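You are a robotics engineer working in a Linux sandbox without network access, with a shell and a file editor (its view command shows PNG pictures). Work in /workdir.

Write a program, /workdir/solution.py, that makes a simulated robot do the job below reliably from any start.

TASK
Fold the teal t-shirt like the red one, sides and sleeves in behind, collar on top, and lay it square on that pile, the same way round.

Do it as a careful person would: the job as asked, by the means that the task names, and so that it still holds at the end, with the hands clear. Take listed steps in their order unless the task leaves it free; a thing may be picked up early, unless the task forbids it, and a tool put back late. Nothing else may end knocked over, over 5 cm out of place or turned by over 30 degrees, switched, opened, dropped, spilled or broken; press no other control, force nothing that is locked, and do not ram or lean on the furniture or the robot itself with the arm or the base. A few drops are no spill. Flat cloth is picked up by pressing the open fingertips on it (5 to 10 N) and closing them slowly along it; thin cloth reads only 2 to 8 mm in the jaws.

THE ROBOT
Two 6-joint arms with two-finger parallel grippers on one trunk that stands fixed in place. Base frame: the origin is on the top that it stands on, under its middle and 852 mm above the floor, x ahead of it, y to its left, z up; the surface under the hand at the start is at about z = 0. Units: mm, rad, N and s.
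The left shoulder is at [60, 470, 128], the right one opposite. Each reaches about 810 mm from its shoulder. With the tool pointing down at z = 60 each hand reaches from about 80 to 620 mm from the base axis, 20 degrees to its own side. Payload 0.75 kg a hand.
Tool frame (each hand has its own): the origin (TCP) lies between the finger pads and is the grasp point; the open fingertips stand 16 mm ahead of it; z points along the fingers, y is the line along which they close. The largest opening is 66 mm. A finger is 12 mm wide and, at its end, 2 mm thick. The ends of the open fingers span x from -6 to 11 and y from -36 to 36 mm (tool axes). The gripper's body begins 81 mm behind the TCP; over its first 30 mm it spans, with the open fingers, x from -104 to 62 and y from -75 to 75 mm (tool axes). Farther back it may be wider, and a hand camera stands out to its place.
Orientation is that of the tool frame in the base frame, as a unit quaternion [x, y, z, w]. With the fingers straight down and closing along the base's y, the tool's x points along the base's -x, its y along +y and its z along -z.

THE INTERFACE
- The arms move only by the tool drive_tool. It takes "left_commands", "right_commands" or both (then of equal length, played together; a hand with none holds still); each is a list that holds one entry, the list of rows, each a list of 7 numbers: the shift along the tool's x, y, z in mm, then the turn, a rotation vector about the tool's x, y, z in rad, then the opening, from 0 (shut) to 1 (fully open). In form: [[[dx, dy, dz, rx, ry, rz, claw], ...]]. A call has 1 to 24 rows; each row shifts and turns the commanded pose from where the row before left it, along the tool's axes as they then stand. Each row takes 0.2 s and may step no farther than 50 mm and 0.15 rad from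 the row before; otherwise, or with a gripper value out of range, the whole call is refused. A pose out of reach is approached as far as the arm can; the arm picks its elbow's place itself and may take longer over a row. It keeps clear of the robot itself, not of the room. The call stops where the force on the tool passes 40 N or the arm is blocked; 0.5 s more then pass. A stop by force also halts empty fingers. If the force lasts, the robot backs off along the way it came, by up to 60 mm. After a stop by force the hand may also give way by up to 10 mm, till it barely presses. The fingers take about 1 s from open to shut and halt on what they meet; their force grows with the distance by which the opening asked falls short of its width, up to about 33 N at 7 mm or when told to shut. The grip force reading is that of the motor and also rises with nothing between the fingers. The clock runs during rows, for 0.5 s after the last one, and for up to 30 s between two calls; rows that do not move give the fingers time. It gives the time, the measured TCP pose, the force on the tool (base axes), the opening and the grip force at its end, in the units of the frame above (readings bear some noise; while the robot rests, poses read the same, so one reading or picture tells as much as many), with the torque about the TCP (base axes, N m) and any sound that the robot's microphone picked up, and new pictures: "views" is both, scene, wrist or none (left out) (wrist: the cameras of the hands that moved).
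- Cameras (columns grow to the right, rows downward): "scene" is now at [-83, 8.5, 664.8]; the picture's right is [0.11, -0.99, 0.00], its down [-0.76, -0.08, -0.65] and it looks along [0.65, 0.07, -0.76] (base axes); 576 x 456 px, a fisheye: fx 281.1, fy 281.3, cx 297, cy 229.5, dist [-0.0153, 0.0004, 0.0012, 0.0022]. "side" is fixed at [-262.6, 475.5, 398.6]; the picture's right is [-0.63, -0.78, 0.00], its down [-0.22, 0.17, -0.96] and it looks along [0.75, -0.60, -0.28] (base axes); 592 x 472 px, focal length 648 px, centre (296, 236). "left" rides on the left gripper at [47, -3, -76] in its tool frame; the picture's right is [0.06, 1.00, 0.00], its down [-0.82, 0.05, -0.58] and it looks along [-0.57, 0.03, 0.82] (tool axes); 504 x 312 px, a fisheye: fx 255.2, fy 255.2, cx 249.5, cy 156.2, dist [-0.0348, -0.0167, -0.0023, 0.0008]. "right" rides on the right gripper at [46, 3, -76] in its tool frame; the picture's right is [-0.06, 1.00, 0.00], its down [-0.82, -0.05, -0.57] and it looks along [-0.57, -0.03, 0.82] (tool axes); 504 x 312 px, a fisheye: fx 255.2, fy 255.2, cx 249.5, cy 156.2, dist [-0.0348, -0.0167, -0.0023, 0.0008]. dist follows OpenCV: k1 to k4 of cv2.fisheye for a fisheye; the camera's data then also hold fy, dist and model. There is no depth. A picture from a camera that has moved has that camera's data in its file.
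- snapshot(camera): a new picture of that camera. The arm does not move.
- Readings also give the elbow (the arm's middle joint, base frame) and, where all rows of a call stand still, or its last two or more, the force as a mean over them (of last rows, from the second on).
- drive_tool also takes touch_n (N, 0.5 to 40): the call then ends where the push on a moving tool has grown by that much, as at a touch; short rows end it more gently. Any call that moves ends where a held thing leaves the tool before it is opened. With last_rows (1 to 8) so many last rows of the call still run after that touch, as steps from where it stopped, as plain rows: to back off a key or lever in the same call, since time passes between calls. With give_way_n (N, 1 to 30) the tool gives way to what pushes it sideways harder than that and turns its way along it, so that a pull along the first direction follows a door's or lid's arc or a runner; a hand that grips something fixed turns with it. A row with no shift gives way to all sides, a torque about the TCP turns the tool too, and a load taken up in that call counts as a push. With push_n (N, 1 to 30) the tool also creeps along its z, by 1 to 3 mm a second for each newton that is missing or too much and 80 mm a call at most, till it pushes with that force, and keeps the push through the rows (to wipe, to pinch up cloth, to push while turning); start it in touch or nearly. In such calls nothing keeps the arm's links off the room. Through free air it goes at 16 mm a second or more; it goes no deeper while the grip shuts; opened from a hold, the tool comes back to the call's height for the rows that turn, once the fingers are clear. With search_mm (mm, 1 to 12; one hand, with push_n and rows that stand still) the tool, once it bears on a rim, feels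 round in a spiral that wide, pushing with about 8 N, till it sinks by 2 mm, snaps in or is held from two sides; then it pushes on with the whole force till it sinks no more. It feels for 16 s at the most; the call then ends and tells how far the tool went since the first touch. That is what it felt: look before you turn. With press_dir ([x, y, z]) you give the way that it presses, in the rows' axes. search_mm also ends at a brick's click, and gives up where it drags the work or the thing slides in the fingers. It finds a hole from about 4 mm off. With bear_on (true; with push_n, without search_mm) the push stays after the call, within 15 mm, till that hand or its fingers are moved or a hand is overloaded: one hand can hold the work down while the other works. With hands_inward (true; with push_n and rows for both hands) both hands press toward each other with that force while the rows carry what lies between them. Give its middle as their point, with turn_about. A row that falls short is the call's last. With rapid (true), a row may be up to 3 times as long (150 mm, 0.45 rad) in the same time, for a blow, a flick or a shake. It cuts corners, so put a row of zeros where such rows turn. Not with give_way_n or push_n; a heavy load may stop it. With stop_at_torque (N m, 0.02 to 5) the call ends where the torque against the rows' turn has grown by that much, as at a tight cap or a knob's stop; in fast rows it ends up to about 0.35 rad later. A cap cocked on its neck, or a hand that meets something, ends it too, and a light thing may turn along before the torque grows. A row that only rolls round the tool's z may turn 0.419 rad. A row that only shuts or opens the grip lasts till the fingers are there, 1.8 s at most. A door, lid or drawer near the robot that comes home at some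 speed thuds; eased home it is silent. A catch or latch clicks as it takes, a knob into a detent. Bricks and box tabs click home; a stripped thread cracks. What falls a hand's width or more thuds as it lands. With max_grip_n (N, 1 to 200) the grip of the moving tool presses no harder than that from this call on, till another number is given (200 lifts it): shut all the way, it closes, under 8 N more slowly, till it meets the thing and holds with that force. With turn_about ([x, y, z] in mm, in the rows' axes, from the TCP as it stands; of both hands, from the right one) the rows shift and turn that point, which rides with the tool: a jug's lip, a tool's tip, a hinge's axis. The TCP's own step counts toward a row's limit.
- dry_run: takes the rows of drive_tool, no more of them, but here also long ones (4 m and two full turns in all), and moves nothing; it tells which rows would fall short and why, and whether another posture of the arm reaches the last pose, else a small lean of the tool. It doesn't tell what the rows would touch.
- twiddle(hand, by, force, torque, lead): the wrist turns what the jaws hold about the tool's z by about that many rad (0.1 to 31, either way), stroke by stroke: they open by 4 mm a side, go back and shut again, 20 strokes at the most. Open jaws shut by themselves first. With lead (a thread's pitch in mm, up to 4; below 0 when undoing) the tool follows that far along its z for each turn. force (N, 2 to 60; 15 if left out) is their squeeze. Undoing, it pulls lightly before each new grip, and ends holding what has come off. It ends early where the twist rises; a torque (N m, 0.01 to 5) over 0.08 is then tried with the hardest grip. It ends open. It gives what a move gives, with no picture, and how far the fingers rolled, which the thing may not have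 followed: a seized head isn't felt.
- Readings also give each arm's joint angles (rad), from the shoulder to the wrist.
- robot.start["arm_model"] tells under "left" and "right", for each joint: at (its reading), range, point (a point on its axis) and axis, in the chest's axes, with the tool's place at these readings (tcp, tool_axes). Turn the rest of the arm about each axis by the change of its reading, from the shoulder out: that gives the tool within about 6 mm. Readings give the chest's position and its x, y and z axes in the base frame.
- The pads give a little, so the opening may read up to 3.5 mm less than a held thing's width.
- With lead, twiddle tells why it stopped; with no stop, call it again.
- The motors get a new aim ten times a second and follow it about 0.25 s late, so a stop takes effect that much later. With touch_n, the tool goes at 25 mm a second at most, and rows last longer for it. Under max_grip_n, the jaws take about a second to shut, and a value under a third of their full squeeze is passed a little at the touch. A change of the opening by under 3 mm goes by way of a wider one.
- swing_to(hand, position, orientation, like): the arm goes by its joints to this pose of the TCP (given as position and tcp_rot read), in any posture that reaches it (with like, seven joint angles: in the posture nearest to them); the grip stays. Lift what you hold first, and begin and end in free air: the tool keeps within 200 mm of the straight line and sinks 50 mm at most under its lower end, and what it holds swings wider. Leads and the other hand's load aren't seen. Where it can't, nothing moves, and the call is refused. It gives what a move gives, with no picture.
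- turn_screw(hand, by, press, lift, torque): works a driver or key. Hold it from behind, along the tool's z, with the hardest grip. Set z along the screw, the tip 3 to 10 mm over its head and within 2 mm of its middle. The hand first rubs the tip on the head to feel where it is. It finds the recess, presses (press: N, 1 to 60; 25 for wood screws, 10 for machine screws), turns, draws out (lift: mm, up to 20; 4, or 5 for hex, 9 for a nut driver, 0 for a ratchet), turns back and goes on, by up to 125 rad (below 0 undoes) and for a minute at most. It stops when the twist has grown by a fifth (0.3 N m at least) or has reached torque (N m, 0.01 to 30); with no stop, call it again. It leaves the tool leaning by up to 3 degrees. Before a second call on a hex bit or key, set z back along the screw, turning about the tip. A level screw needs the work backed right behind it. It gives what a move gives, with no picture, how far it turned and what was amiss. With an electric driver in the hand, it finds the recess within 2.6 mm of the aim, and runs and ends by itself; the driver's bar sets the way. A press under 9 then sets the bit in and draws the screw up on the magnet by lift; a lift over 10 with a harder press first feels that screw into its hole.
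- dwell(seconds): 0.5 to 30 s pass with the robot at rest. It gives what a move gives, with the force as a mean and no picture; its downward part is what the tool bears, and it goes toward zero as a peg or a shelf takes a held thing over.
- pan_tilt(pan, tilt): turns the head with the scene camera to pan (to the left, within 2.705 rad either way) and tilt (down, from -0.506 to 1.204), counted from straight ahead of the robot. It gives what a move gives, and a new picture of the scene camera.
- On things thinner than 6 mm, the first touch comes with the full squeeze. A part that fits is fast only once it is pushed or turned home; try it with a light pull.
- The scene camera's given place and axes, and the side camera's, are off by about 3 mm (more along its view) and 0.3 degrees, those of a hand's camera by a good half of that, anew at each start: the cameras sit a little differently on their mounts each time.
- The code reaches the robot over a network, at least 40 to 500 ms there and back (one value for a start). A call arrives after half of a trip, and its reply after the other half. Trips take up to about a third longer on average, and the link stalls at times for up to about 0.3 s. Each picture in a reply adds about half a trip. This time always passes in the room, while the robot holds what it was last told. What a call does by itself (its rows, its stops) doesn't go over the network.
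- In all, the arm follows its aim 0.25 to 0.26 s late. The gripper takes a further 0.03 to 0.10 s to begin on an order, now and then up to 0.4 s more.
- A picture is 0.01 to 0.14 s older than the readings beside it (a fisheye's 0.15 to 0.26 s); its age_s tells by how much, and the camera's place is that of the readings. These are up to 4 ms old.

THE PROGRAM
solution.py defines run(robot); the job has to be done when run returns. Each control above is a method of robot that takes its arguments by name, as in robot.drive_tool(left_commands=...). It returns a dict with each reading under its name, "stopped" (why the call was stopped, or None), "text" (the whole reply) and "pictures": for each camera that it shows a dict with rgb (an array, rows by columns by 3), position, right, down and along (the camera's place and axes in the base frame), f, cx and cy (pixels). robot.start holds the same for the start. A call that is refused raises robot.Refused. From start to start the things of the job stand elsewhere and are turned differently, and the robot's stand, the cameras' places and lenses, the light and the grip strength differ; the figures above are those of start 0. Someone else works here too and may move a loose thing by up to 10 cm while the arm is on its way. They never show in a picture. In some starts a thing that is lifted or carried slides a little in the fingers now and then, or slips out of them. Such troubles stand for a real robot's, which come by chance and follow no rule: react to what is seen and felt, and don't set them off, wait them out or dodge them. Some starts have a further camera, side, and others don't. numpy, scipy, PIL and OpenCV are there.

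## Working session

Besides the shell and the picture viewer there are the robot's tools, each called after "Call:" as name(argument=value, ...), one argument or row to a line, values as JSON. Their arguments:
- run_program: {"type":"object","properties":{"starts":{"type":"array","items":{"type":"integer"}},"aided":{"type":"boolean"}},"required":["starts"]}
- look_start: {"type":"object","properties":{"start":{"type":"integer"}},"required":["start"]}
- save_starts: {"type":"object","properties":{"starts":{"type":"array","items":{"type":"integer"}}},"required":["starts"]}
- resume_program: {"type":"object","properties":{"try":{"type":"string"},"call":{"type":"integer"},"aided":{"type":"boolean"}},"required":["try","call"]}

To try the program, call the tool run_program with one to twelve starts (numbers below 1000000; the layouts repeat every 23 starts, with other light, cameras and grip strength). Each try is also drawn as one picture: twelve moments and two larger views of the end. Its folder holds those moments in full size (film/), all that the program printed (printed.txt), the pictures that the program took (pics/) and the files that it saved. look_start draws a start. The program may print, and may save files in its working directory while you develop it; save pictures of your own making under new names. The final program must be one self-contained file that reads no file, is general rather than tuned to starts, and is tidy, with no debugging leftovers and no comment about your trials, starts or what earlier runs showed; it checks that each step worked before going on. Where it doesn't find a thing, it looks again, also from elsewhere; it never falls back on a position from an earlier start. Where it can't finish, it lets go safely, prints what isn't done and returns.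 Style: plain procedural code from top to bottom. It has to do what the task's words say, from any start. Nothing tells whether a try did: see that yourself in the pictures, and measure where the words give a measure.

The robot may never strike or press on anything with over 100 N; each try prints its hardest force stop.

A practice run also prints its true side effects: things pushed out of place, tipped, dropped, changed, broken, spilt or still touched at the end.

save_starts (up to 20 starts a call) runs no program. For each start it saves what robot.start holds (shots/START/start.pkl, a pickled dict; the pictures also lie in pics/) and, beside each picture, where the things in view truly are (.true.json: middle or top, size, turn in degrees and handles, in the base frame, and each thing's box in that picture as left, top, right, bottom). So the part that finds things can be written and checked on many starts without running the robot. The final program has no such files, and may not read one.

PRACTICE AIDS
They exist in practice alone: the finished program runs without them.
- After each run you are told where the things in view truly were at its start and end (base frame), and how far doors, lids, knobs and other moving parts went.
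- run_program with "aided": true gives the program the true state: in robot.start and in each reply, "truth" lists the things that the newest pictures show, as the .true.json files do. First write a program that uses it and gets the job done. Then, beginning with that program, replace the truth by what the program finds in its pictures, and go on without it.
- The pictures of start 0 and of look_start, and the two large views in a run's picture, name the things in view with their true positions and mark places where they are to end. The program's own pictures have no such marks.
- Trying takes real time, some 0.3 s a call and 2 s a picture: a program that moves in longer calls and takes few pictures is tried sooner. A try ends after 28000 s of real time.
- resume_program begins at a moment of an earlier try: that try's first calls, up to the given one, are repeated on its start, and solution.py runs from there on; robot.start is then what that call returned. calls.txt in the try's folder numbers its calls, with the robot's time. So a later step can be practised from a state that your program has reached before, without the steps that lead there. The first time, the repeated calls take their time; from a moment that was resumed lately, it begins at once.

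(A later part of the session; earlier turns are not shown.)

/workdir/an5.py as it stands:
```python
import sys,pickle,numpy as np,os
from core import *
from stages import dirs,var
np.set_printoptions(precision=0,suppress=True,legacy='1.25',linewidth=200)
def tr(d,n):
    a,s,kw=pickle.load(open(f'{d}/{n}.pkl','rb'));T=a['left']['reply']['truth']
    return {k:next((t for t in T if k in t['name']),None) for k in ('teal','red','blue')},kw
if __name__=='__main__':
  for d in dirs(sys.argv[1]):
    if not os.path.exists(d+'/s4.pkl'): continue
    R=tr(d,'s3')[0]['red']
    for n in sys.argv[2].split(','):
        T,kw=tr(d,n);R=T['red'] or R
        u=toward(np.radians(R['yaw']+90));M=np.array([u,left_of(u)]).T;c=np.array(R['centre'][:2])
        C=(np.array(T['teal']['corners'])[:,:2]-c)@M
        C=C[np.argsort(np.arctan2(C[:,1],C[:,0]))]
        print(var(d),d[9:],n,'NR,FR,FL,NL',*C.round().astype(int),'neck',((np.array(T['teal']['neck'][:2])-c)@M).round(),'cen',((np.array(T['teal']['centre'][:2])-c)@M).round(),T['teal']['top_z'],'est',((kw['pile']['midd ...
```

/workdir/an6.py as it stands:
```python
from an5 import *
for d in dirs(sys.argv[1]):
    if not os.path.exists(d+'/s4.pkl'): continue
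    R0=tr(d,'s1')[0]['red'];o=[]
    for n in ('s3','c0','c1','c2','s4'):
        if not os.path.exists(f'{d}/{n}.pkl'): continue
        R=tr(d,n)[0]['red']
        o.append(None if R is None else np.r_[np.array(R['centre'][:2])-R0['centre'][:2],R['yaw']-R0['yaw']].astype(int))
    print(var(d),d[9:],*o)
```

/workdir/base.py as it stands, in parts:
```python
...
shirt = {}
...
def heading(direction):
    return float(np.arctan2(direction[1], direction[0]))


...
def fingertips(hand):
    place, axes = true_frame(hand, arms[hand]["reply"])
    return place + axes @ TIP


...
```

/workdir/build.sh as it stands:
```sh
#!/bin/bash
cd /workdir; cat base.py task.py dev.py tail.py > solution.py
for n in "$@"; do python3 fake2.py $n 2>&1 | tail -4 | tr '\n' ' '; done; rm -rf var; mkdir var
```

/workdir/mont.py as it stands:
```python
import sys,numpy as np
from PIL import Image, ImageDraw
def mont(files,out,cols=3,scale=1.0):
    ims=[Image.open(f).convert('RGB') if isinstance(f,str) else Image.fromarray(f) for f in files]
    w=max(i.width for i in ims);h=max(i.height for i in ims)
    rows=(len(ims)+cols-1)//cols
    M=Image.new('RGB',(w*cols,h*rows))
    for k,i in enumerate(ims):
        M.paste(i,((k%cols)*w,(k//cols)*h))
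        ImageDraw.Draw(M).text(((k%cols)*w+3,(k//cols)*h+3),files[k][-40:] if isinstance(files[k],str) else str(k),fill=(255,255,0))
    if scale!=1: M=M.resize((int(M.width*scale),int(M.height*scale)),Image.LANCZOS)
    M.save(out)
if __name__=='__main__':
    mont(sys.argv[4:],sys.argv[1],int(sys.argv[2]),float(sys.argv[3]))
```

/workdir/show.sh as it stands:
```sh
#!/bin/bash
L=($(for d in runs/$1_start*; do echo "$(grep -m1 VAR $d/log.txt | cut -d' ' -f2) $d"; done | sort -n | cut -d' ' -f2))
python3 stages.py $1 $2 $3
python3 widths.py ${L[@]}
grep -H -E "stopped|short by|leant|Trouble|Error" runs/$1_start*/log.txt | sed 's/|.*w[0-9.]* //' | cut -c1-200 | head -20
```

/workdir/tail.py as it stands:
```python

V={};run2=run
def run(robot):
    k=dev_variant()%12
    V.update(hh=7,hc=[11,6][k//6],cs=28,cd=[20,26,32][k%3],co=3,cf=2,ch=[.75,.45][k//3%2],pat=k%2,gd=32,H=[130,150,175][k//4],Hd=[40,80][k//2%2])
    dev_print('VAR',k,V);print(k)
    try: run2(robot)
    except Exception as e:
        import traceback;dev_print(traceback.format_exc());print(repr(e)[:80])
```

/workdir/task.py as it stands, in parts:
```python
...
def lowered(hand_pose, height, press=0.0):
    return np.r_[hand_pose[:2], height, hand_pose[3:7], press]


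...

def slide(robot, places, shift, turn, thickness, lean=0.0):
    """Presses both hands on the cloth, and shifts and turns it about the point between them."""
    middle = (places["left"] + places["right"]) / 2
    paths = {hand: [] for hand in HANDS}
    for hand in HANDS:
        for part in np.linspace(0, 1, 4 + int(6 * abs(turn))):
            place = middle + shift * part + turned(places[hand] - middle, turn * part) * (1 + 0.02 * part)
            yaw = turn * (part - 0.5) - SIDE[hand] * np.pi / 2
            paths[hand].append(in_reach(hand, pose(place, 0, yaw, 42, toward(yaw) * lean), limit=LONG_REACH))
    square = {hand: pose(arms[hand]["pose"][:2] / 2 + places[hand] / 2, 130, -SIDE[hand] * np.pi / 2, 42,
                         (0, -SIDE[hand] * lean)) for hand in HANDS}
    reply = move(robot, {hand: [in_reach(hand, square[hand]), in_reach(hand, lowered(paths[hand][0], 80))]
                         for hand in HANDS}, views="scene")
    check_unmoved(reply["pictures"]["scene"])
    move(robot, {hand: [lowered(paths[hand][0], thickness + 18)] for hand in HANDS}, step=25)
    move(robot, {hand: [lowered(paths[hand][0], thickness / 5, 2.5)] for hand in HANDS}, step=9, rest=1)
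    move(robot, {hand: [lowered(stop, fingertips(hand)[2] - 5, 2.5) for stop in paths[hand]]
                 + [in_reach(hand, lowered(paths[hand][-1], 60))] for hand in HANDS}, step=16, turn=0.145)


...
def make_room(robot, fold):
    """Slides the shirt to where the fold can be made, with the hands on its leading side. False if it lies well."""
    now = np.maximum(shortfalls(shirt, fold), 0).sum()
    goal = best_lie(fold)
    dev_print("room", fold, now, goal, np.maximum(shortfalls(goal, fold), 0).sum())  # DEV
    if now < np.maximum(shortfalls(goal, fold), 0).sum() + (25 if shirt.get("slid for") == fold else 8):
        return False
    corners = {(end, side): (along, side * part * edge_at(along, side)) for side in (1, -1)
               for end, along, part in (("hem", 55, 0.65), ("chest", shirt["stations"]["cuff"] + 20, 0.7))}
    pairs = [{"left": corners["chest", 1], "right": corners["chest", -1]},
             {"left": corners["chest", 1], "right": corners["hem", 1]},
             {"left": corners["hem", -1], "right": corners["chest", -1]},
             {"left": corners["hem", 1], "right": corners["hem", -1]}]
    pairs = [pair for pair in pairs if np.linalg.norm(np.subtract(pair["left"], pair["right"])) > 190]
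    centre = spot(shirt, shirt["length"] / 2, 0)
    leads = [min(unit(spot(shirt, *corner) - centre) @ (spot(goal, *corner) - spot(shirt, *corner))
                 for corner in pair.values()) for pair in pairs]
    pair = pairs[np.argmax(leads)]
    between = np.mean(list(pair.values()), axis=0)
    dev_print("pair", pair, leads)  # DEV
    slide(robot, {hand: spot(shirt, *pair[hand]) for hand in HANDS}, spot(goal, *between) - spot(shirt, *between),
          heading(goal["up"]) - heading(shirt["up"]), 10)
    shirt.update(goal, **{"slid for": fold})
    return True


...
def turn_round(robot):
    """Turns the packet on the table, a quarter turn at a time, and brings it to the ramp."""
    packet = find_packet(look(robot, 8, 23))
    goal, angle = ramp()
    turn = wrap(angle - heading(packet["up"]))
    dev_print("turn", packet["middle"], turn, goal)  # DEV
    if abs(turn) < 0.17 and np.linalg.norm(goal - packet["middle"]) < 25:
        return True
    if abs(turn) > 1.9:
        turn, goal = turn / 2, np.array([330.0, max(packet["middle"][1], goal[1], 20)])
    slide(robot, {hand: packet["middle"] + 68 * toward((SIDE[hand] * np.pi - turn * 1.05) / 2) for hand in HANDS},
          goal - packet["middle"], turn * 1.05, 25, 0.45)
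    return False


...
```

```bash
cd /workdir && grep -n -E "slide|room|pair" runs/012_start4/log.txt | cut -c1-220 | head -50; sed -n '/def bring/,/^def /p' e9.py core.py | head -60
```

```text
15:room right 107.28415299551341 {'hem': array([130.,  70.]), 'up': array([ 1. , -0.1])} 0.0
16:pair {'left': (300.8004089424943, 160.94179963989748), 'right': (300.8004089424943, -160.85788329339408)} [6.557425817879942, -33.861573438449156, -70.01866087802247]
17:39 make_room/slide | l [372 178  80] e[-1  5  2] F[-10   9   0] w41.8 | r [ 361 -144   80] e[-1 -3  2] F[-11 -10  -3] w41.2 
19:40 make_room/slide | l [372 178  28] e[ 3 -1  8] F[ 2 -1  6] w41.8 | r [ 361 -144   28] e[2 2 7] F[4 2 6] w41.2 
20:42 make_room/slide | l [372 178   2] e[1 0 5] F[ 2 -1  6] w41.8 | r [ 361 -144    2] e[1 2 5] F[2 2 6] w41.2 
21:45 make_room/slide | l [446 203  60] e[ -3   0 -11] F[ 0 -1 -8] w41.8 | r [ 413 -123   60] e[ -4   0 -11] F[-1  0 -9] w41.2 
25:room right 68.32023396938608 {'hem': array([130.,  70.]), 'up': array([ 1. , -0.1])} 0.0
26:pair {'left': (300.8004089424943, 159.13030167931822), 'right': (300.8004089424943, -154.08689188054024)} [-1.513841065846232, -22.383560502573868, -52.06517832281957]
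27:52 make_room/slide | l [378 187  80] e[-4  2  5] F[-10   9  -1] w41.5 | r [ 402 -125   80] e[ 1 -1  2] F[-13 -12  -3] w41.2 
29:54 make_room/slide | l [378 187  28] e[ 0 -2  8] F[ 1 -2  5] w41.5 | r [ 402 -125   28] e[3 3 7] F[3 1 6] w41.2 
30:55 make_room/slide | l [378 187   2] e[ 0 -3  6] F[ 1 -2  6] w41.5 | r [ 402 -125    2] e[1 2 5] F[3 4 6] w41.2 
31:59 make_room/slide | l [445 201  60] e[ -4   1 -11] F[ 0 -2 -8] w41.5 | r [ 414 -116   60] e[ -3  -1 -12] F[-2  0 -8] w41.2 
35:room right 68.25048000815487 {'hem': array([130.,  70.]), 'up': array([ 1. , -0.1])} 0.0
36:pair {'left': (300.8004089424943, 158.3997216543017), 'right': (300.8004089424943, -152.16354286694076)} [-2.759236315578485, -20.98049508834144, -49.526401465803346]
37:66 make_room/slide | l [378 189  80] e[-3  3  3] F[-10  10  -1] w41.5 | r [ 408 -120   80] e[ 0 -2  2] F[-13 -13  -4] w41.2 
39:68 make_room/slide | l [378 189  28] e[ 2 -2  8] F[ 2 -1  5] w41.5 | r [ 408 -120   28] e[3 1 7] F[2 3 5] w41.2 
40:70 make_room/slide | l [378 189   2] e[ 1 -1  6] F[ 2 -1  6] w41.5 | r [ 408 -120    2] e[2 1 3] F[3 2 5] w41.2 
41:73 make_room/slide | l [445 201  60] e[-5 -1 -9] F[ 1  0 -8] w41.5 | r [ 414 -115   60] e[ -3  -2 -11] F[ 0 -1 -8] w41.2 
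45:room right 67.38047486391024 {'hem': array([130.,  70.]), 'up': array([ 1. , -0.1])} 0.0
46:pair {'left': (300.8004089424943, 159.57793747812903), 'right': (300.8004089424943, -149.35485228125933)} [-2.9647206447660572, -20.22252333888781, -48.683572161992245]
47:80 make_room/slide | l [379 190  80] e[-2  3  3] F[-10  10  -2] w41.2 | r [ 409 -117   80] e[-1 -2  2] F[-13 -13  -3] w41.2 
49:82 make_room/slide | l [379 190  28] e[ 1 -1  8] F[ 2 -1  5] w41.2 | r [ 409 -117   28] e[3 2 6] F[3 3 5] w41.2 
50:84 make_room/slide | l [379 190   2] e[ 0 -2  4] F[ 2 -1  6] w41.2 | r [ 409 -117    2] e[1 1 2] F[3 2 6] w41.2 
51:87 make_room/slide | l [446 202  60] e[-5  0 -9] F[ 1 -1 -8] w41.2 | r [ 414 -112   60] e[ -3  -1 -12] F[-2 -1 -8] w41.2 
55:room right 0.0 {'hem': array([130.,  70.]), 'up': array([ 1. , -0.1])} 0.0
67:room left 80.68665976369243 {'hem': array([130., -50.]), 'up': array([1. , 0.1])} 0.0
68:pair {'left': (55, -49.104320200698666), 'right': (300.8004089424943, -47.0798915291678)} [-50.840413231814864, 8.756380531644103]
69:118 make_room/slide | l [173  -7  80] e[-2  1  2] F[-4 17 -2] w41.5 | r [418 -15  80] e[-1 -3  2] F[-16 -20  -4] w41.1 
71:120 make_room/slide | l [173  -7  28] e[-1 -2  5] F[ 0 -2  6] w41.5 | r [418 -15  28] e[0 0 3] F[-19 -24  -3] w41.1 
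72:122 make_room/slide | l [173  -7   2] e[-1 -2  3] F[ 0 -3  6] w41.5 | r [418 -15   2] e[0 2 4] F[5 6 7] w41.1 
73:125 make_room/slide | l [187 -94  60] e[  1   0 -12] F[  7 -29   0] w41.5 | r [436 -67  60] e[ -4   1 -15] F[-2 -1 -8] w41.1 
77:room left 0.0 {'hem': array([130., -50.]), 'up': array([1. , 0.1])} 0.0
92:room half 0.0 {'hem': array([130., -30.]), 'up': array([1.  , 0.05])} 0.0
110:189 turn_round/slide | l [200  29  80] e[-1  4  2] F[-3 12 -2] w41.2 | r [281 -80  80] e[ 2 -5  2] F[ -9 -10  -2] w41.1 
112:190 turn_round/slide | l [200  29  43] e[ 0 -1  7] F[ 1 -1  6] w41.2 | r [281 -80  43] e[3 1 7] F[3 2 7] w41.1 
113:192 turn_round/slide | l [200  29   5] e[ 0 -2  6] F[ 0 -2  8] w41.2 | r [281 -80   5] e[2 1 7] F[ 0 -1  8] w41.2 
114:198 turn_round/slide | l [372  75  47] e[ -7   4 -18] F[ 0 -1 -8] w41.2 | r [288 -35  47] e[ -1  -6 -17] F[  0  -2 -10] w41.1 
115:199 turn_round/slide | l [372  75  60] e[ -5   1 -11] F[ 1 -2 -8] w41.2 | r [288 -35  60] e[-1 -3 -8] F[ 0  0 -9] w41.1 
119:207 turn_round/slide | l [281  71  80] e[-2  4  1] F[-6 10 -1] w41.2 | r [364 -36  80] e[-1 -3  1] F[-13 -13  -2] w41.1 
121:209 turn_round/slide | l [281  71  43] e[ 0 -2  6] F[ 1 -1  6] w41.2 | r [364 -36  43] e[1 1 6] F[3 2 5] w41.1 
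122:210 turn_round/slide | l [281  71   5] e[-1  0  5] F[-1  0  7] w41.1 | r [364 -36   5] e[2 2 6] F[2 1 9] w41.0 
123:216 turn_round/slide | l [419 -47  46] e[ -5   3 -24] F[ 20 -22  -3] w41.2 | r [ 334 -157   47] e[ -5  -4 -13] F[  1  -1 -10] w41.1 
124:217 turn_round/slide | l [419 -47  60] e[ -4   1 -14] F[ 19 -21  -1] w41.2 | r [ 334 -157   60] e[-3 -2 -5] F[ -1   1 -10] w41.1 
def bring(robot,sh,hand,pile):
    local=(sh['outline'][::15]-sh['hem'])@np.array([sh['up'],left_of(sh['up'])]).T
    now=lie_cost(sh,sh,hand,pile,local)[0]
    if now<8: return False
    lies=[{'hem':np.array([x,y],float),'up':toward(a)} for x in range(120,200,10) for y in range(-50,200,10) for a in np.arange(-.3,.31,.05)]
    goal=min(lies,key=lambda l:lie_cost(l,sh,hand,pile,local)[1]+0.03*sum(np.linalg.norm(spot(l,s,0)-spot(sh,s,0)) for s in (0,400)))
    dev_print('bring',now,goal,lie_cost(goal,sh,hand,pile,local))
    at={'left':(295,165),'right':(295,-165)} if hand=='right' else {'left':(55,-65),'right':(305,-65)}
    def P(lie,h,z,f=0): return in_reach(h,pose(spot(lie,*at[h]),z,heading(lie['up'])-SIDE[h]*np.pi/2,45,press=f),limit=585)
    move(robot,{h:[P(sh,h,90),P(sh,h,30)] for h in HANDS})
    move(robot,{h:[P(sh,h,0,3)] for h in HANDS},step=9,rest=1)
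    z={h:fingertips(h)[2]-5 for h in HANDS}
    move(robot,{h:[P(goal,h,z[h],3)] for h in HANDS},step=12,rest=1)
    move(robot,{h:[P(goal,h,60)] for h in HANDS},step=20)
    return True

def half_shirt(sh,o):
```

```bash
cd /workdir && python3 - <<'E'
s=open('task.py').read()
s=s.replace('def slide(robot, places, shift, turn, thickness, lean=0.0):','def slide(robot, places, shift, turn, height, lean=0.0):')
s=s.replace('lowered(paths[hand][0], thickness + 18)','lowered(paths[hand][0], height + 35)')
s=s.replace('lowered(paths[hand][0], thickness / 5, 2.5)','lowered(paths[hand][0], height, 3)')
s=s.replace('lowered(stop, fingertips(hand)[2] - 5, 2.5)','lowered(stop, fingertips(hand)[2] - 5, 3)')
s=s.replace('heading(shirt["up"]), 10)\n    shirt.update','heading(shirt["up"]), -3)\n    shirt.update')
s=s.replace('turn * 1.05, 25, 0.45)','turn * 1.05, 6, 0.45)')
open('task.py','w').write(s)
E
grep -n "slide(" -A1 task.py; ./build.sh 4 0
```

```text
243:def slide(robot, places, shift, turn, height, lean=0.0):
244-    """Presses both hands on the cloth, and shifts and turns it about the point between them."""
--
320:    slide(robot, {hand: spot(shirt, *pair[hand]) for hand in HANDS}, spot(goal, *between) - spot(shirt, *between),
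321-          heading(goal["up"]) - heading(shirt["up"]), -3)
--
445:    slide(robot, {hand: packet["middle"] + 68 * toward((SIDE[hand] * np.pi - turn * 1.05) / 2) for hand in HANDS},
446-          goal - packet["middle"], turn * 1.05, 6, 0.45)
0 time 181 1 time 207 
```

Call:
run_program(
  starts=[0,1,2,3,4,5,6,7,9,15,19,22],
  aided=true,
)

```text
start 0: the program ran to its end; ended at 183 s after 66 calls; force stops 0; side effects: none; picture: runs/013_start0/film.png
truly, at the start (base frame, mm): teal t-shirt middle [343.0, 68.0, 2.0], its own corners (two of the hem, then the upper outer ends) [[157.0, -106.0, 2.0], [122.0, 193.0, 3.0], [416.0, 308.0, 3.0], [470.0, -149.0, 3.0]], the middle of its top edge [522.0, 89.0, 2.0], 100% lying open; folded red t-shirt middle [209.0, -267.0, 30.0], turned -91.0 degrees; folded blue t-shirt middle [215.0, -274.0, 10.0], turned -93.0 degrees
truly, at the end (base frame, mm): teal t-shirt middle [204.0, -271.0, 53.0], its own corners (two of the hem, then the upper outer ends) [[293.0, -244.0, 52.0], [292.0, -321.0, 50.0], [174.0, -346.0, 50.0], [165.0, -224.0, 50.0]], the middle of its top edge [305.0, -274.0, 48.0], 29% lying open; folded red t-shirt middle [209.0, -267.0, 30.0], turned -91.0 degrees; folded blue t-shirt middle [215.0, -274.0, 10.0], turned -93.0 degrees
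0

start 1: the program ran to its end; ended at 221 s after 76 calls; force stops 0; side effects: none; picture: runs/013_start1/film.png
truly, at the start (base frame, mm): teal t-shirt middle [338.0, 113.0, 2.0], its own corners (two of the hem, then the upper outer ends) [[99.0, 26.0, 2.0], [185.0, 315.0, 3.0], [501.0, 305.0, 3.0], [370.0, -137.0, 3.0]], the middle of its top edge [511.0, 62.0, 2.0], 100% lying open; folded red t-shirt middle [156.0, -251.0, 30.0], turned -86.0 degrees; folded blue t-shirt middle [163.0, -256.0, 10.0], turned -88.0 degrees
truly, at the end (base frame, mm): teal t-shirt middle [148.0, -253.0, 52.0], its own corners (two of the hem, then the upper outer ends) [[239.0, -204.0, 50.0], [246.0, -287.0, 51.0], [122.0, -259.0, 53.0], [169.0, -275.0, 57.0]], the middle of its top edge [242.0, -245.0, 48.0], 29% lying open; folded red t-shirt middle [156.0, -251.0, 30.0], turned -86.0 degrees; folded blue t-shirt middle [163.0, -256.0, 10.0], turned -88.0 degrees
9

start 2: the program ran to its end; ended at 213 s after 75 calls; force stops 0; side effects: none; picture: runs/013_start2/film.png
truly, at the start (base frame, mm): teal t-shirt middle [367.0, 126.0, 2.0], its own corners (two of the hem, then the upper outer ends) [[187.0, -54.0, 2.0], [141.0, 244.0, 3.0], [432.0, 369.0, 3.0], [502.0, -87.0, 3.0]], the middle of its top edge [545.0, 153.0, 2.0], 100% lying open; folded red t-shirt middle [270.0, -354.0, 30.0], turned -82.0 degrees; folded blue t-shirt middle [277.0, -356.0, 10.0], turned -85.0 degrees
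truly, at the end (base frame, mm): teal t-shirt middle [263.0, -355.0, 51.0], its own corners (two of the hem, then the upper outer ends) [[353.0, -289.0, 50.0], [370.0, -391.0, 51.0], [239.0, -372.0, 51.0], [278.0, -362.0, 45.0]], the middle of its top edge [352.0, -342.0, 47.0], 31% lying open; folded red t-shirt middle [270.0, -354.0, 30.0], turned -82.0 degrees; folded blue t-shirt middle [277.0, -356.0, 10.0], turned -85.0 degrees
3

start 3: the program ran to its end; ended at 214 s after 76 calls; force stops 0; side effects: none; picture: runs/013_start3/film.png
truly, at the start (base frame, mm): teal t-shirt middle [319.0, 105.0, 2.0], its own corners (two of the hem, then the upper outer ends) [[100.0, -25.0, 2.0], [130.0, 275.0, 3.0], [442.0, 324.0, 3.0], [397.0, -135.0, 3.0]], the middle of its top edge [498.0, 87.0, 2.0], 100% lying open; folded red t-shirt middle [286.0, -288.0, 30.0], turned -113.0 degrees; folded blue t-shirt middle [285.0, -297.0, 10.0], turned -116.0 degrees
truly, at the end (base frame, mm): teal t-shirt middle [283.0, -295.0, 53.0], its own corners (two of the hem, then the upper outer ends) [[388.0, -300.0, 50.0], [358.0, -363.0, 51.0], [239.0, -329.0, 50.0], [257.0, -249.0, 47.0]], the middle of its top edge [361.0, -343.0, 47.0], 30% lying open; folded red t-shirt middle [286.0, -288.0, 30.0], turned -113.0 degrees; folded blue t-shirt middle [285.0, -297.0, 10.0], turned -116.0 degrees
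7

start 4: the program ran to its end; ended at 207 s after 71 calls; force stops 0; side effects: none; picture: runs/013_start4/film.png
truly, at the start (base frame, mm): teal t-shirt middle [270.0, 17.0, 2.0], its own corners (two of the hem, then the upper outer ends) [[61.0, -128.0, 2.0], [69.0, 173.0, 3.0], [377.0, 244.0, 3.0], [365.0, -216.0, 3.0]], the middle of its top edge [450.0, 12.0, 2.0], 100% lying open; folded red t-shirt middle [352.0, -395.0, 30.0], turned -54.0 degrees; folded blue t-shirt middle [359.0, -402.0, 10.0], turned -56.0 degrees
truly, at the end (base frame, mm): teal t-shirt middle [346.0, -398.0, 52.0], its own corners (two of the hem, then the upper outer ends) [[388.0, -302.0, 51.0], [451.0, -379.0, 51.0], [341.0, -435.0, 46.0], [292.0, -390.0, 48.0]], the middle of its top edge [425.0, -339.0, 49.0], 31% lying open; folded red t-shirt middle [352.0, -395.0, 30.0], turned -54.0 degrees; folded blue t-shirt middle [359.0, -402.0, 10.0], turned -56.0 degrees
6

start 5: the program ran to its end; ended at 184 s after 65 calls; force stops 0; side effects: none; picture: runs/013_start5/film.png
truly, at the start (base frame, mm): teal t-shirt middle [330.0, 115.0, 2.0], its own corners (two of the hem, then the upper outer ends) [[104.0, -2.0, 2.0], [151.0, 296.0, 3.0], [465.0, 327.0, 3.0], [394.0, -128.0, 3.0]], the middle of its top edge [508.0, 87.0, 2.0], 100% lying open; folded red t-shirt middle [275.0, -298.0, 30.0], turned -56.0 degrees; folded blue t-shirt middle [282.0, -303.0, 10.0], turned -59.0 degrees
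truly, at the end (base frame, mm): teal t-shirt middle [269.0, -295.0, 53.0], its own corners (two of the hem, then the upper outer ends) [[311.0, -195.0, 49.0], [358.0, -264.0, 51.0], [264.0, -302.0, 46.0], [295.0, -295.0, 49.0]], the middle of its top edge [343.0, -237.0, 48.0], 30% lying open; folded red t-shirt middle [275.0, -298.0, 30.0], turned -56.0 degrees; folded blue t-shirt middle [282.0, -303.0, 10.0], turned -59.0 degrees
10

start 6: the program ran to its end; ended at 197 s after 65 calls; force stops 0; side effects: none; picture: runs/013_start6/film.png
truly, at the start (base frame, mm): teal t-shirt middle [331.0, 89.0, 2.0], its own corners (two of the hem, then the upper outer ends) [[132.0, -70.0, 2.0], [120.0, 231.0, 3.0], [423.0, 323.0, 3.0], [441.0, -137.0, 3.0]], the middle of its top edge [511.0, 96.0, 2.0], 100% lying open; folded red t-shirt middle [260.0, -328.0, 30.0], turned -54.0 degrees; folded blue t-shirt middle [267.0, -334.0, 10.0], turned -57.0 degrees
truly, at the end (base frame, mm): teal t-shirt middle [248.0, -326.0, 54.0], its own corners (two of the hem, then the upper outer ends) [[290.0, -239.0, 49.0], [328.0, -303.0, 49.0], [249.0, -356.0, 46.0], [215.0, -323.0, 50.0]], the middle of its top edge [321.0, -258.0, 43.0], 30% lying open; folded red t-shirt middle [260.0, -328.0, 30.0], turned -54.0 degrees; folded blue t-shirt middle [267.0, -334.0, 10.0], turned -57.0 degrees
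8

start 7: the program ran to its end; ended at 231 s after 76 calls; force stops 0; side effects: none; picture: runs/013_start7/film.png
truly, at the start (base frame, mm): teal t-shirt middle [353.0, 40.0, 2.0], its own corners (two of the hem, then the upper outer ends) [[146.0, -108.0, 2.0], [150.0, 193.0, 3.0], [457.0, 269.0, 3.0], [451.0, -192.0, 3.0]], the middle of its top edge [533.0, 38.0, 2.0], 100% lying open; folded red t-shirt middle [290.0, -359.0, 30.0], turned -78.0 degrees; folded blue t-shirt middle [298.0, -361.0, 10.0], turned -81.0 degrees
truly, at the end (base frame, mm): teal t-shirt middle [285.0, -359.0, 52.0], its own corners (two of the hem, then the upper outer ends) [[363.0, -278.0, 50.0], [388.0, -375.0, 51.0], [279.0, -436.0, 50.0], [245.0, -324.0, 45.0]], the middle of its top edge [377.0, -340.0, 49.0], 31% lying open; folded red t-shirt middle [290.0, -359.0, 30.0], turned -78.0 degrees; folded blue t-shirt middle [298.0, -361.0, 10.0], turned -81.0 degrees
1

start 9: the program ran to its end; ended at 206 s after 66 calls; force stops 0; side effects: none; picture: runs/013_start9/film.png
truly, at the start (base frame, mm): teal t-shirt middle [374.0, 56.0, 2.0], its own corners (two of the hem, then the upper outer ends) [[166.0, -91.0, 2.0], [171.0, 210.0, 3.0], [479.0, 285.0, 3.0], [471.0, -176.0, 3.0]], the middle of its top edge [554.0, 53.0, 2.0], 100% lying open; folded red t-shirt middle [229.0, -262.0, 30.0], turned -93.0 degrees; folded blue t-shirt middle [235.0, -269.0, 10.0], turned -96.0 degrees
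truly, at the end (base frame, mm): teal t-shirt middle [226.0, -259.0, 53.0], its own corners (two of the hem, then the upper outer ends) [[315.0, -229.0, 50.0], [315.0, -295.0, 50.0], [209.0, -269.0, 47.0], [248.0, -271.0, 47.0]], the middle of its top edge [318.0, -259.0, 48.0], 30% lying open; folded red t-shirt middle [229.0, -262.0, 30.0], turned -93.0 degrees; folded blue t-shirt middle [235.0, -269.0, 10.0], turned -96.0 degrees
4

start 15: the program ran to its end; ended at 257 s after 76 calls; force stops 0; side effects: none; picture: runs/013_start15/film.png
truly, at the start (base frame, mm): teal t-shirt middle [388.0, 86.0, 2.0], its own corners (two of the hem, then the upper outer ends) [[209.0, -95.0, 2.0], [162.0, 203.0, 3.0], [452.0, 329.0, 3.0], [523.0, -126.0, 3.0]], the middle of its top edge [566.0, 114.0, 2.0], 100% lying open; folded red t-shirt middle [195.0, -242.0, 30.0], turned -106.0 degrees; folded blue t-shirt middle [196.0, -251.0, 10.0], turned -109.0 degrees
truly, at the end (base frame, mm): teal t-shirt middle [192.0, -244.0, 52.0], its own corners (two of the hem, then the upper outer ends) [[296.0, -233.0, 50.0], [275.0, -301.0, 51.0], [162.0, -235.0, 47.0], [206.0, -292.0, 60.0]], the middle of its top edge [282.0, -269.0, 50.0], 29% lying open; folded red t-shirt middle [195.0, -242.0, 30.0], turned -106.0 degrees; folded blue t-shirt middle [196.0, -251.0, 10.0], turned -109.0 degrees
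11

start 19: the program ran to its end; ended at 187 s after 66 calls; force stops 0; side effects: none; picture: runs/013_start19/film.png
truly, at the start (base frame, mm): teal t-shirt middle [346.0, 108.0, 2.0], its own corners (two of the hem, then the upper outer ends) [[125.0, -19.0, 2.0], [159.0, 281.0, 3.0], [472.0, 326.0, 3.0], [421.0, -132.0, 3.0]], the middle of its top edge [525.0, 89.0, 2.0], 100% lying open; folded red t-shirt middle [204.0, -285.0, 30.0], turned -112.0 degrees; folded blue t-shirt middle [203.0, -294.0, 10.0], turned -115.0 degrees
truly, at the end (base frame, mm): teal t-shirt middle [201.0, -296.0, 53.0], its own corners (two of the hem, then the upper outer ends) [[297.0, -308.0, 50.0], [268.0, -366.0, 50.0], [164.0, -314.0, 54.0], [185.0, -259.0, 51.0]], the middle of its top edge [289.0, -336.0, 50.0], 29% lying open; folded red t-shirt middle [204.0, -285.0, 30.0], turned -112.0 degrees; folded blue t-shirt middle [203.0, -294.0, 10.0], turned -115.0 degrees
2

start 22: the program ran to its end; ended at 251 s after 75 calls; force stops 0; side effects: none; picture: runs/013_start22/film.png
truly, at the start (base frame, mm): teal t-shirt middle [353.0, 91.0, 2.0], its own corners (two of the hem, then the upper outer ends) [[145.0, -56.0, 2.0], [151.0, 245.0, 3.0], [458.0, 319.0, 3.0], [450.0, -141.0, 3.0]], the middle of its top edge [533.0, 87.0, 2.0], 100% lying open; folded red t-shirt middle [253.0, -286.0, 30.0], turned -60.0 degrees; folded blue t-shirt middle [260.0, -289.0, 10.0], turned -63.0 degrees
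truly, at the end (base frame, mm): teal t-shirt middle [251.0, -284.0, 52.0], its own corners (two of the hem, then the upper outer ends) [[315.0, -197.0, 55.0], [348.0, -280.0, 50.0], [246.0, -300.0, 53.0], [277.0, -268.0, 46.0]], the middle of its top edge [324.0, -231.0, 47.0], 31% lying open; folded red t-shirt middle [253.0, -286.0, 30.0], turned -60.0 degrees; folded blue t-shirt middle [260.0, -289.0, 10.0], turned -63.0 degrees
5
```

```bash
cd /workdir; ./show.sh 013 s1,s2,s4; python3 an5.py 013 s4; python3 an6.py 013; grep -H misses runs/013*/log.txt; cat stages.py
```

```text
_start0 0 | fold 2.3/2.2 | fold 2.2/2.2 2.2/2.2 | fold 2.5/2.4 | fold 2.5/2.4 2.5/2.2 | fold 3.8/5.0 | fold 3.7/4.5 3.5/4.1 3.4/4.1 | draw 6.9 | draw 6.7 6.5 6.5
_start7 1 | fold 2.2/2.2 | fold 2.2/2.2 2.2/2.2 | fold 1.9/2.2 | fold 1.9/2.2 1.9/2.2 | fold 4.1/5.5 | fold 3.7/3.3 3.0/3.0 2.6/2.6 | draw 7.0 | draw 6.7 6.7 6.7
start19 2 | fold 3.0/3.5 | fold 3.0/3.0 3.0/3.0 | fold 3.2/3.5 | fold 2.2/3.0 2.2/3.0 | fold 5.0/3.8 | fold 4.5/3.5 4.0/3.2 4.0/3.2 | draw 6.5 | draw 6.2 6.0 6.0
_start2 3 | fold 2.2/3.5 | fold 2.2/3.5 2.2/3.5 | fold 2.2/2.2 | fold 2.2/2.2 2.2/2.2 | fold 2.0/5.0 | fold 2.0/2.0 1.8/2.0 1.8/2.0 | draw 7.0 | draw 6.8 6.8 6.5
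_start9 4 | fold 2.4/3.7 | fold 2.4/2.4 2.4/2.4 | fold 2.7/2.4 | fold 2.7/2.4 2.7/2.4 | fold 4.4/4.4 | fold 3.7/4.1 3.7/3.7 3.7/3.7 | draw 7.1 | draw 7.1 6.8 6.8
start22 5 | fold 2.3/4.3 | fold 2.3/2.6 2.3/2.3 | fold 2.0/2.0 | fold 2.0/2.0 2.0/2.0 | fold 4.3/4.0 | fold 2.6/4.0 2.0/4.0 2.0/4.0 | draw 7.6 | draw 7.3 7.3 7.3
_start4 6 | fold 3.0/2.9 | fold 2.9/2.9 2.9/2.9 | fold 2.9/2.9 | fold 2.8/2.8 2.8/2.8 | fold 3.6/4.5 | fold 3.5/4.1 3.1/3.9 3.1/3.9 | draw 6.0 | draw 5.9 5.8 5.8
_start3 7 | fold 3.2/3.4 | fold 2.9/3.4 2.9/3.2 | fold 2.9/3.9 | fold 2.9/2.2 2.9/2.2 | fold 4.6/4.3 | fold 4.1/4.1 3.8/3.8 3.8/3.8 | draw 7.0 | draw 6.6 6.2 6.2
_start6 8 | fold 2.2/4.3 | fold 2.2/3.6 2.2/3.6 | fold 2.9/2.2 | fold 2.9/2.2 2.9/2.2 | fold 4.3/4.0 | fold 4.0/4.0 4.0/4.0 4.0/4.0 | draw 6.5 | draw 6.1 5.0 5.0
_start1 9 | fold 2.9/3.4 | fold 2.9/3.0 2.9/3.0 | fold 3.0/2.2 | fold 2.9/2.2 2.9/2.2 | fold 3.2/3.8 | fold 2.6/3.5 1.8/3.5 1.8/3.5 | draw 6.7 | draw 6.7 6.6 6.6
_start5 10 | fold 3.3/3.3 | fold 2.3/3.3 2.3/3.0 | fold 2.6/3.3 | fold 2.6/3.0 2.6/3.0 | fold 4.0/4.6 | fold 4.0/4.3 3.6/4.0 3.6/4.0 | draw 6.3 | draw 6.3 6.3 6.3
start15 11 | fold 2.4/2.4 | fold 2.4/2.4 2.4/2.4 | fold 2.8/2.4 | fold 2.8/2.4 2.8/2.4 | fold 4.4/4.0 | fold 3.6/4.0 3.6/3.6 3.6/3.6 | draw 6.8 | draw 6.4 6.4 6.4
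0 start0 s4 NR,FR,FL,NL [-86 -85] [ 86 -94] [91 81] [-82  90] neck [96. -5.] cen [-5. -4.] 73.0 est [ 5. -1.] 2
1 start7 s4 NR,FR,FL,NL [-76 -91] [ 98 -77] [ 85 107] [-92  89] neck [89.  0.] cen [-5.  1.] 75.0 est [-2. -1.] 2
2 start19 s4 NR,FR,FL,NL [-81 -83] [  91 -101] [101  69] [-79  70] neck [ 98. -15.] cen [  1. -11.] 76.0 est [2. 2.] 1
3 start2 s4 NR,FR,FL,NL [-86 -87] [ 95 -92] [94 96] [-91  92] neck [83.  0.] cen [-7. -0.] 72.0 est [5. 4.] 2
4 start9 s4 NR,FR,FL,NL [-78 -84] [ 93 -80] [91 92] [-80  92] neck [89.  8.] cen [-3.  3.] 76.0 est [ 2. -1.] 1
5 start22 s4 NR,FR,FL,NL [-79 -84] [ 91 -95] [101  89] [-87  93] neck [89. 12.] cen [-1.  3.] 77.0 est [ 4. -6.] 1
6 start4 s4 NR,FR,FL,NL [-83 -88] [ 93 -88] [85 99] [-91  91] neck [92.  2.] cen [-7.  1.] 74.0 est [4. 3.] 2
7 start3 s4 NR,FR,FL,NL [-83 -82] [ 92 -92] [104  83] [-76  79] neck [ 91. -21.] cen [-0. -8.] 74.0 est [8. 2.] 1
8 start6 s4 NR,FR,FL,NL [-79 -78] [ 90 -72] [ 73 105] [-96  84] neck [90. 21.] cen [-9.  9.] 74.0 est [ 0. -2.] 1
9 start1 s4 NR,FR,FL,NL [-79 -86] [ 91 -84] [89 94] [-84  87] neck [86. -0.] cen [-8. -1.] 77.0 est [7. 1.] 2
10 start5 s4 NR,FR,FL,NL [-75 -79] [ 93 -70] [ 84 109] [-89  83] neck [90. 13.] cen [-3.  6.] 77.0 est [ 1. -2.] 2
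11 start15 s4 NR,FR,FL,NL [-80 -79] [ 98 -86] [96 91] [-88  77] neck [91. -2.] cen [-2. -3.] 70.0 est [-2.  6.] 1
0 start0 [0 0 0] [0 0 0] [0 0 0]
1 start7 [0 0 0] [0 0 0] [0 0 0]
2 start19 [0 0 0] [0 0 0] [0 0 0]
3 start2 [0 0 0] [0 0 0] [0 0 0]
4 start9 [0 0 0] [0 0 0] [0 0 0]
5 start22 [0 0 0] [0 0 0] [0 0 0]
6 start4 [0 0 0] [0 0 0] [0 0 0]
7 start3 [0 0 0] [0 0 0] [0 0 0]
8 start6 [0 0 0] [0 0 0] [0 0 0]
9 start1 [0 0 0] [0 0 0] [0 0 0]
10 start5 [0 0 0] [0 0 0] [0 0 0]
11 start15 [0 0 0] [0 0 0] [0 0 0]
runs/013_start0/log.txt:misses [ 3.1   8.55  0.4  15.97]
runs/013_start1/log.txt:misses [ 0.69  8.85 -1.94 10.79]
runs/013_start15/log.txt:misses [ 5.55  6.31 -6.21  0.35]
runs/013_start19/log.txt:misses [ 10.46   0.75 -10.2   18.73]
runs/013_start2/log.txt:misses [-2.74 14.96  0.41 15.5 ]
runs/013_start22/log.txt:misses [ 5.66 13.61 -4.79 15.2 ]
runs/013_start3/log.txt:misses [ 6.87  4.27 -7.62 23.03]
runs/013_start4/log.txt:misses [ 4.52 16.03 -1.92  7.25]
runs/013_start5/log.txt:misses [ 4.72 21.25 -4.14  0.68]
runs/013_start6/log.txt:misses [ 5.6  14.73  4.58 -2.28]
runs/013_start7/log.txt:misses [ 2.12 20.84 -1.23 18.17]
runs/013_start9/log.txt:misses [ 3.2  14.4  -7.62  6.61]
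import sys,glob,pickle,os
from vis import *
import core
from mont import mont
def crop(c,z,half,s,cen=None):
    o=core.outline_of(core.top_view(c,core.teal_mask(c),z),2000)
    m=(o.min(0)+o.max(0))/2 if cen is None else cen
    im=ortho(c,z,x=(m[0]-half,m[0]+half),y=(m[1]-half,m[1]+half),s=s,grid=False)
    return np.clip(im*(210/np.percentile(im[...,1],90)),0,255).astype(np.uint8)[:int(2*half*s),:int(2*half*s)].copy()
def var(d):
    for l in open(d+'/log.txt'):
        if l.startswith('VAR'): return int(l.split()[1])
    return 0
def dirs(r): return sorted([d for d in glob.glob(f'runs/{r}_*') if os.path.isdir(d)],key=var)
S={'s0':(5,250),'s1':(7,220),'s2':(14,135),'s3':(14,145),'s4':(52,145),'s5':(52,145),'c0':(52,170),'c1':(52,170),'c2':(52,150)}
if __name__=='__main__':
    ims=[];names=sys.argv[2].split(',');D=dirs(sys.argv[1]);px=int(sys.argv[3]) if len(sys.argv)>3 else 250
    for g in range(0,len(D),6):
      for n in names:
        z,half=S[n]
        for d in (D[g:g+6]+['']*6)[:6]:
            if os.path.exists(f'{d}/{n}.pkl'): 
                im=crop(pickle.load(open(f'{d}/{n}.pkl','rb'))[1]['scene'],z,half,px/2/half)
                cv2.putText(im,f'v{var(d)} '+d[9:],(3,12),0,.45,(0,0,0))
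            else: im=np.zeros((px,px,3),np.uint8)
            ims.append(im)
    mont(ims,'m1.png',6)
```

View /workdir/m1.png

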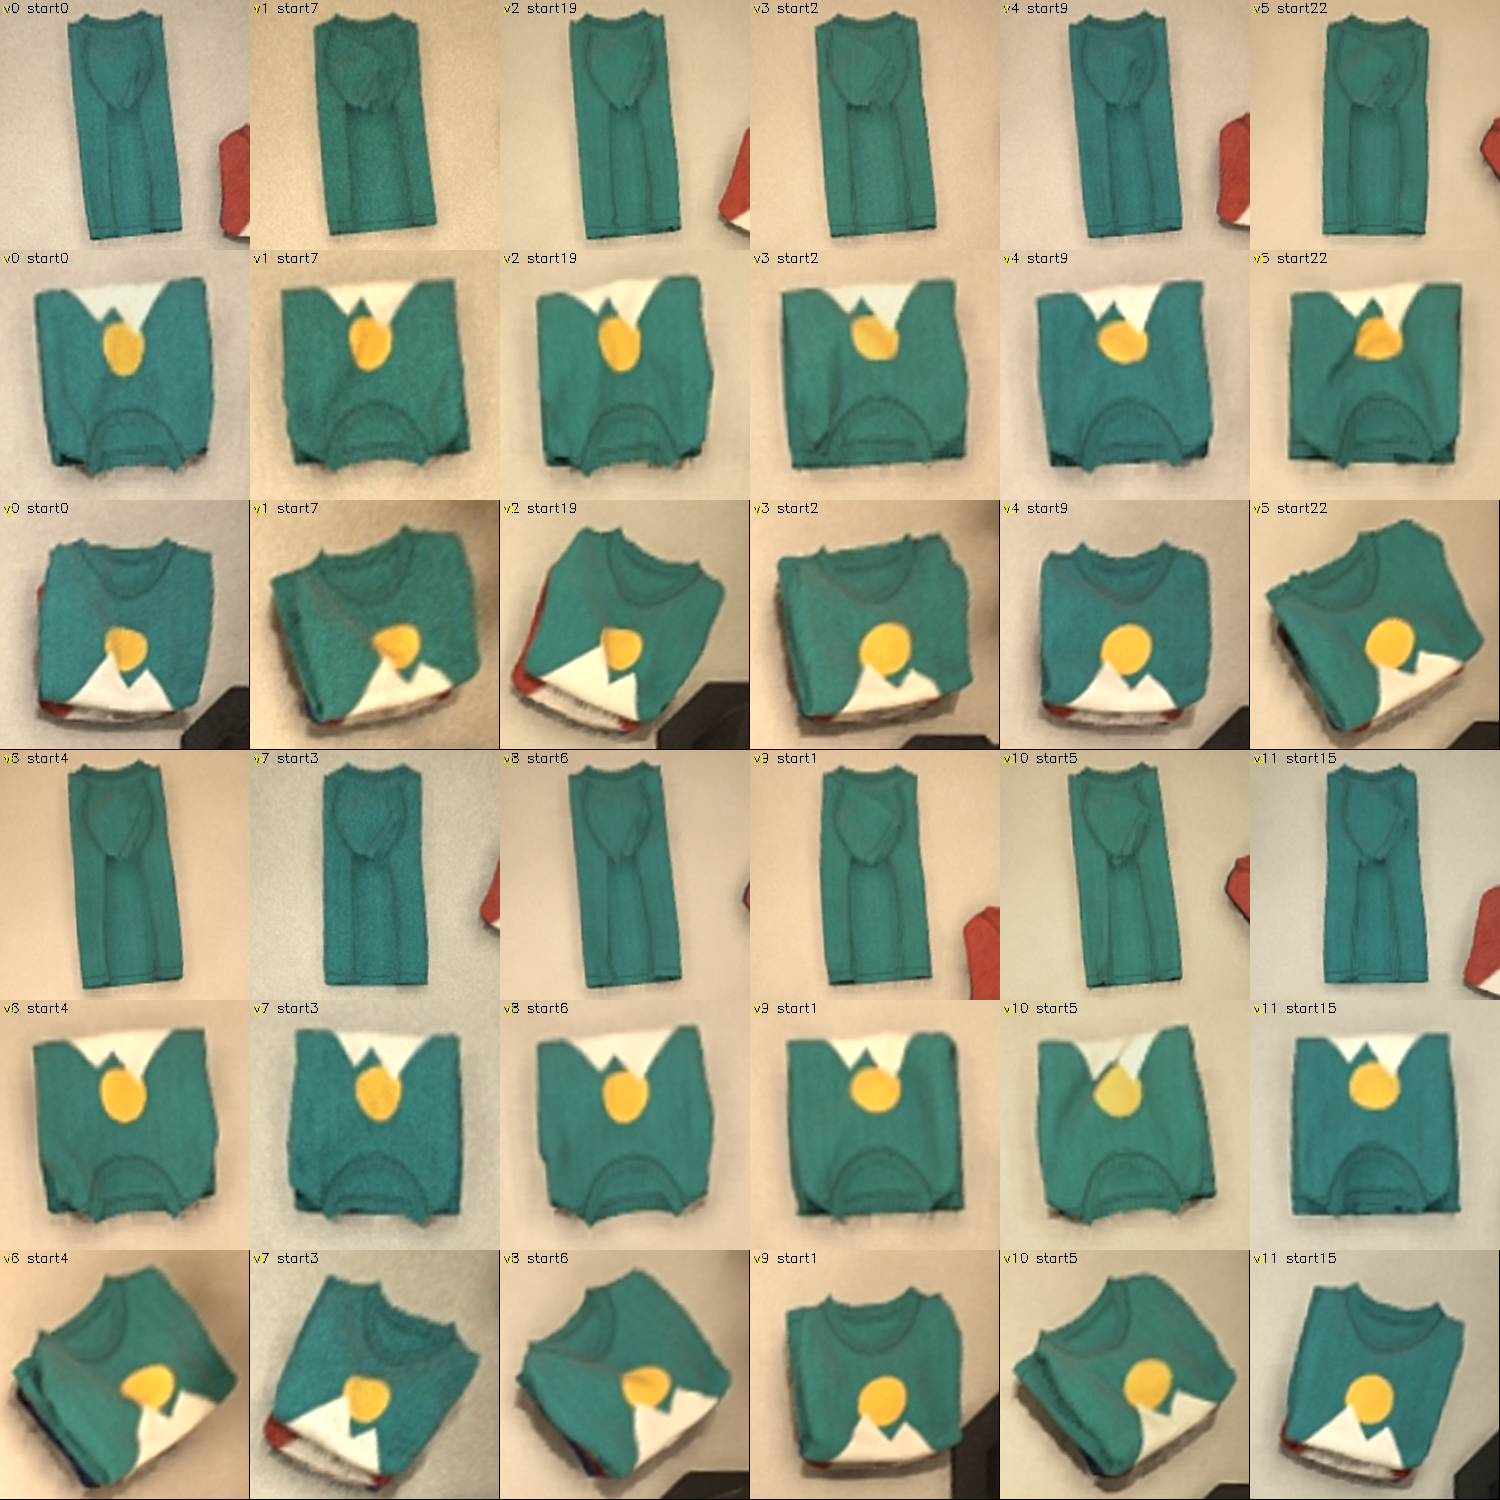

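```bash
cd /workdir && cat sides.py an5.py; ls runs/013_start4/film runs/013_start4/pics | head -80; grep TRUTH runs/013_start4/log.txt | tail -1
```

```text
import sys,glob,numpy as np,cv2,core
from stages import dirs,var
from vis import load
from mont import mont
idx=list(map(int,sys.argv[2].split(',')));ims=[]
for d in dirs(sys.argv[1]):
    F=sorted(glob.glob(d+'/pics/*_side.png'))[1:]
    if len(F)<=max(idx) or not F: continue
    if len(sys.argv)>4 and str(var(d)) not in sys.argv[4].split(','): continue
    for i in idx:
        c=load(F[i]);m=core.teal_mask(c);n,l,st,ce=cv2.connectedComponentsWithStats(cv2.dilate(m,np.ones((15,15))));k=1+np.argmax(st[1:,4])
        x,y,w,h=st[k,:4];r=int(max(w/2,h*.75)+12);cx,cy=x+w//2,y+h//2+5
        im=cv2.resize(cv2.getRectSubPix(c['rgb'],(2*r,int(4*r/3)),(float(cx),float(cy))),(375,250),interpolation=cv2.INTER_CUBIC)
        im=np.clip(im*(200/np.percentile(im[...,1],90)),0,255).astype(np.uint8)
        cv2.putText(im,f'v{var(d)} '+d[9:],(3,12),0,.45,(255,0,0));ims.append(im)
mont(ims,'m1.png',int(sys.argv[3]))
import sys,pickle,numpy as np,os
from core import *
from stages import dirs,var
np.set_printoptions(precision=0,suppress=True,legacy='1.25',linewidth=200)
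def tr(d,n):
    a,s,kw=pickle.load(open(f'{d}/{n}.pkl','rb'));T=a['left']['reply']['truth']
    return {k:next((t for t in T if k in t['name']),None) for k in ('teal','red','blue')},kw
if __name__=='__main__':
  for d in dirs(sys.argv[1]):
    if not os.path.exists(d+'/s4.pkl'): continue
    R=tr(d,'s3')[0]['red']
    for n in sys.argv[2].split(','):
        T,kw=tr(d,n);R=T['red'] or R
        u=toward(np.radians(R['yaw']+90));M=np.array([u,left_of(u)]).T;c=np.array(R['centre'][:2])
        C=(np.array(T['teal']['corners'])[:,:2]-c)@M
        C=C[np.argsort(np.arctan2(C[:,1],C[:,0]))]
        print(var(d),d[9:],n,'NR,FR,FL,NL',*C.round().astype(int),'neck',((np.array(T['teal']['neck'][:2])-c)@M).round(),'cen',((np.array(T['teal']['centre'][:2])-c)@M).round(),T['teal']['top_z'],'est',((kw['pile']['middle']-c)@M).round(),round(np.degrees(heading(kw['pile']['up']@M))))
runs/013_start4/film:
00_0s.png
01_18s.png
02_35s.png
03_53s.png
04_73s.png
05_93s.png
06_113s.png
07_134s.png
08_148s.png
09_175s.png
10_185s.png
11_207s.png

runs/013_start4/pics:
000_left.json
000_left.png
000_right.json
000_right.png
000_scene.json
000_scene.png
000_side.json
000_side.png
001_scene.json
001_scene.png
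002_scene.json
002_scene.png
003_left.json
003_left.png
003_right.json
003_right.png
004_left.json
004_left.png
004_right.json
004_right.png
006_left.json
006_left.png
006_right.json
006_right.png
008_left.json
008_left.png
008_right.json
008_right.png
009_left.json
009_left.png
009_right.json
009_right.png
011_scene.json
011_scene.png
012_scene.json
012_scene.png
013_scene.json
013_scene.png
018_scene.json
018_scene.png
019_scene.json
019_scene.png
028_scene.json
028_scene.png
029_scene.json
029_scene.png
034_scene.json
034_scene.png
035_scene.json
035_scene.png
044_scene.json
044_scene.png
045_scene.json
045_scene.png
046_scene.json
046_scene.png
056_scene.json
056_scene.png
057_side.json
057_side.png
058_scene.json
058_scene.png
059_scene.json
059_scene.png
065_scene.json
TRUTH {'name': 'teal t-shirt', 'centre': [346.0, -398.0, 52.0], 'corners': [[362.0, -265.0, 46.0], [225.0, -375.0, 56.0], [337.0, -515.0, 60.0], [479.0, -411.0, 48.0]], 'top_z': 74.0, 'own_corners': [[388.0, -302.0, 51.0], [451.0, -379.0, 51.0], [341.0, -435.0, 46.0], [292.0, -390.0, 48.0]], 'lies_open': 0.31, 'neck': [425.0, -339.0, 49.0]}
```

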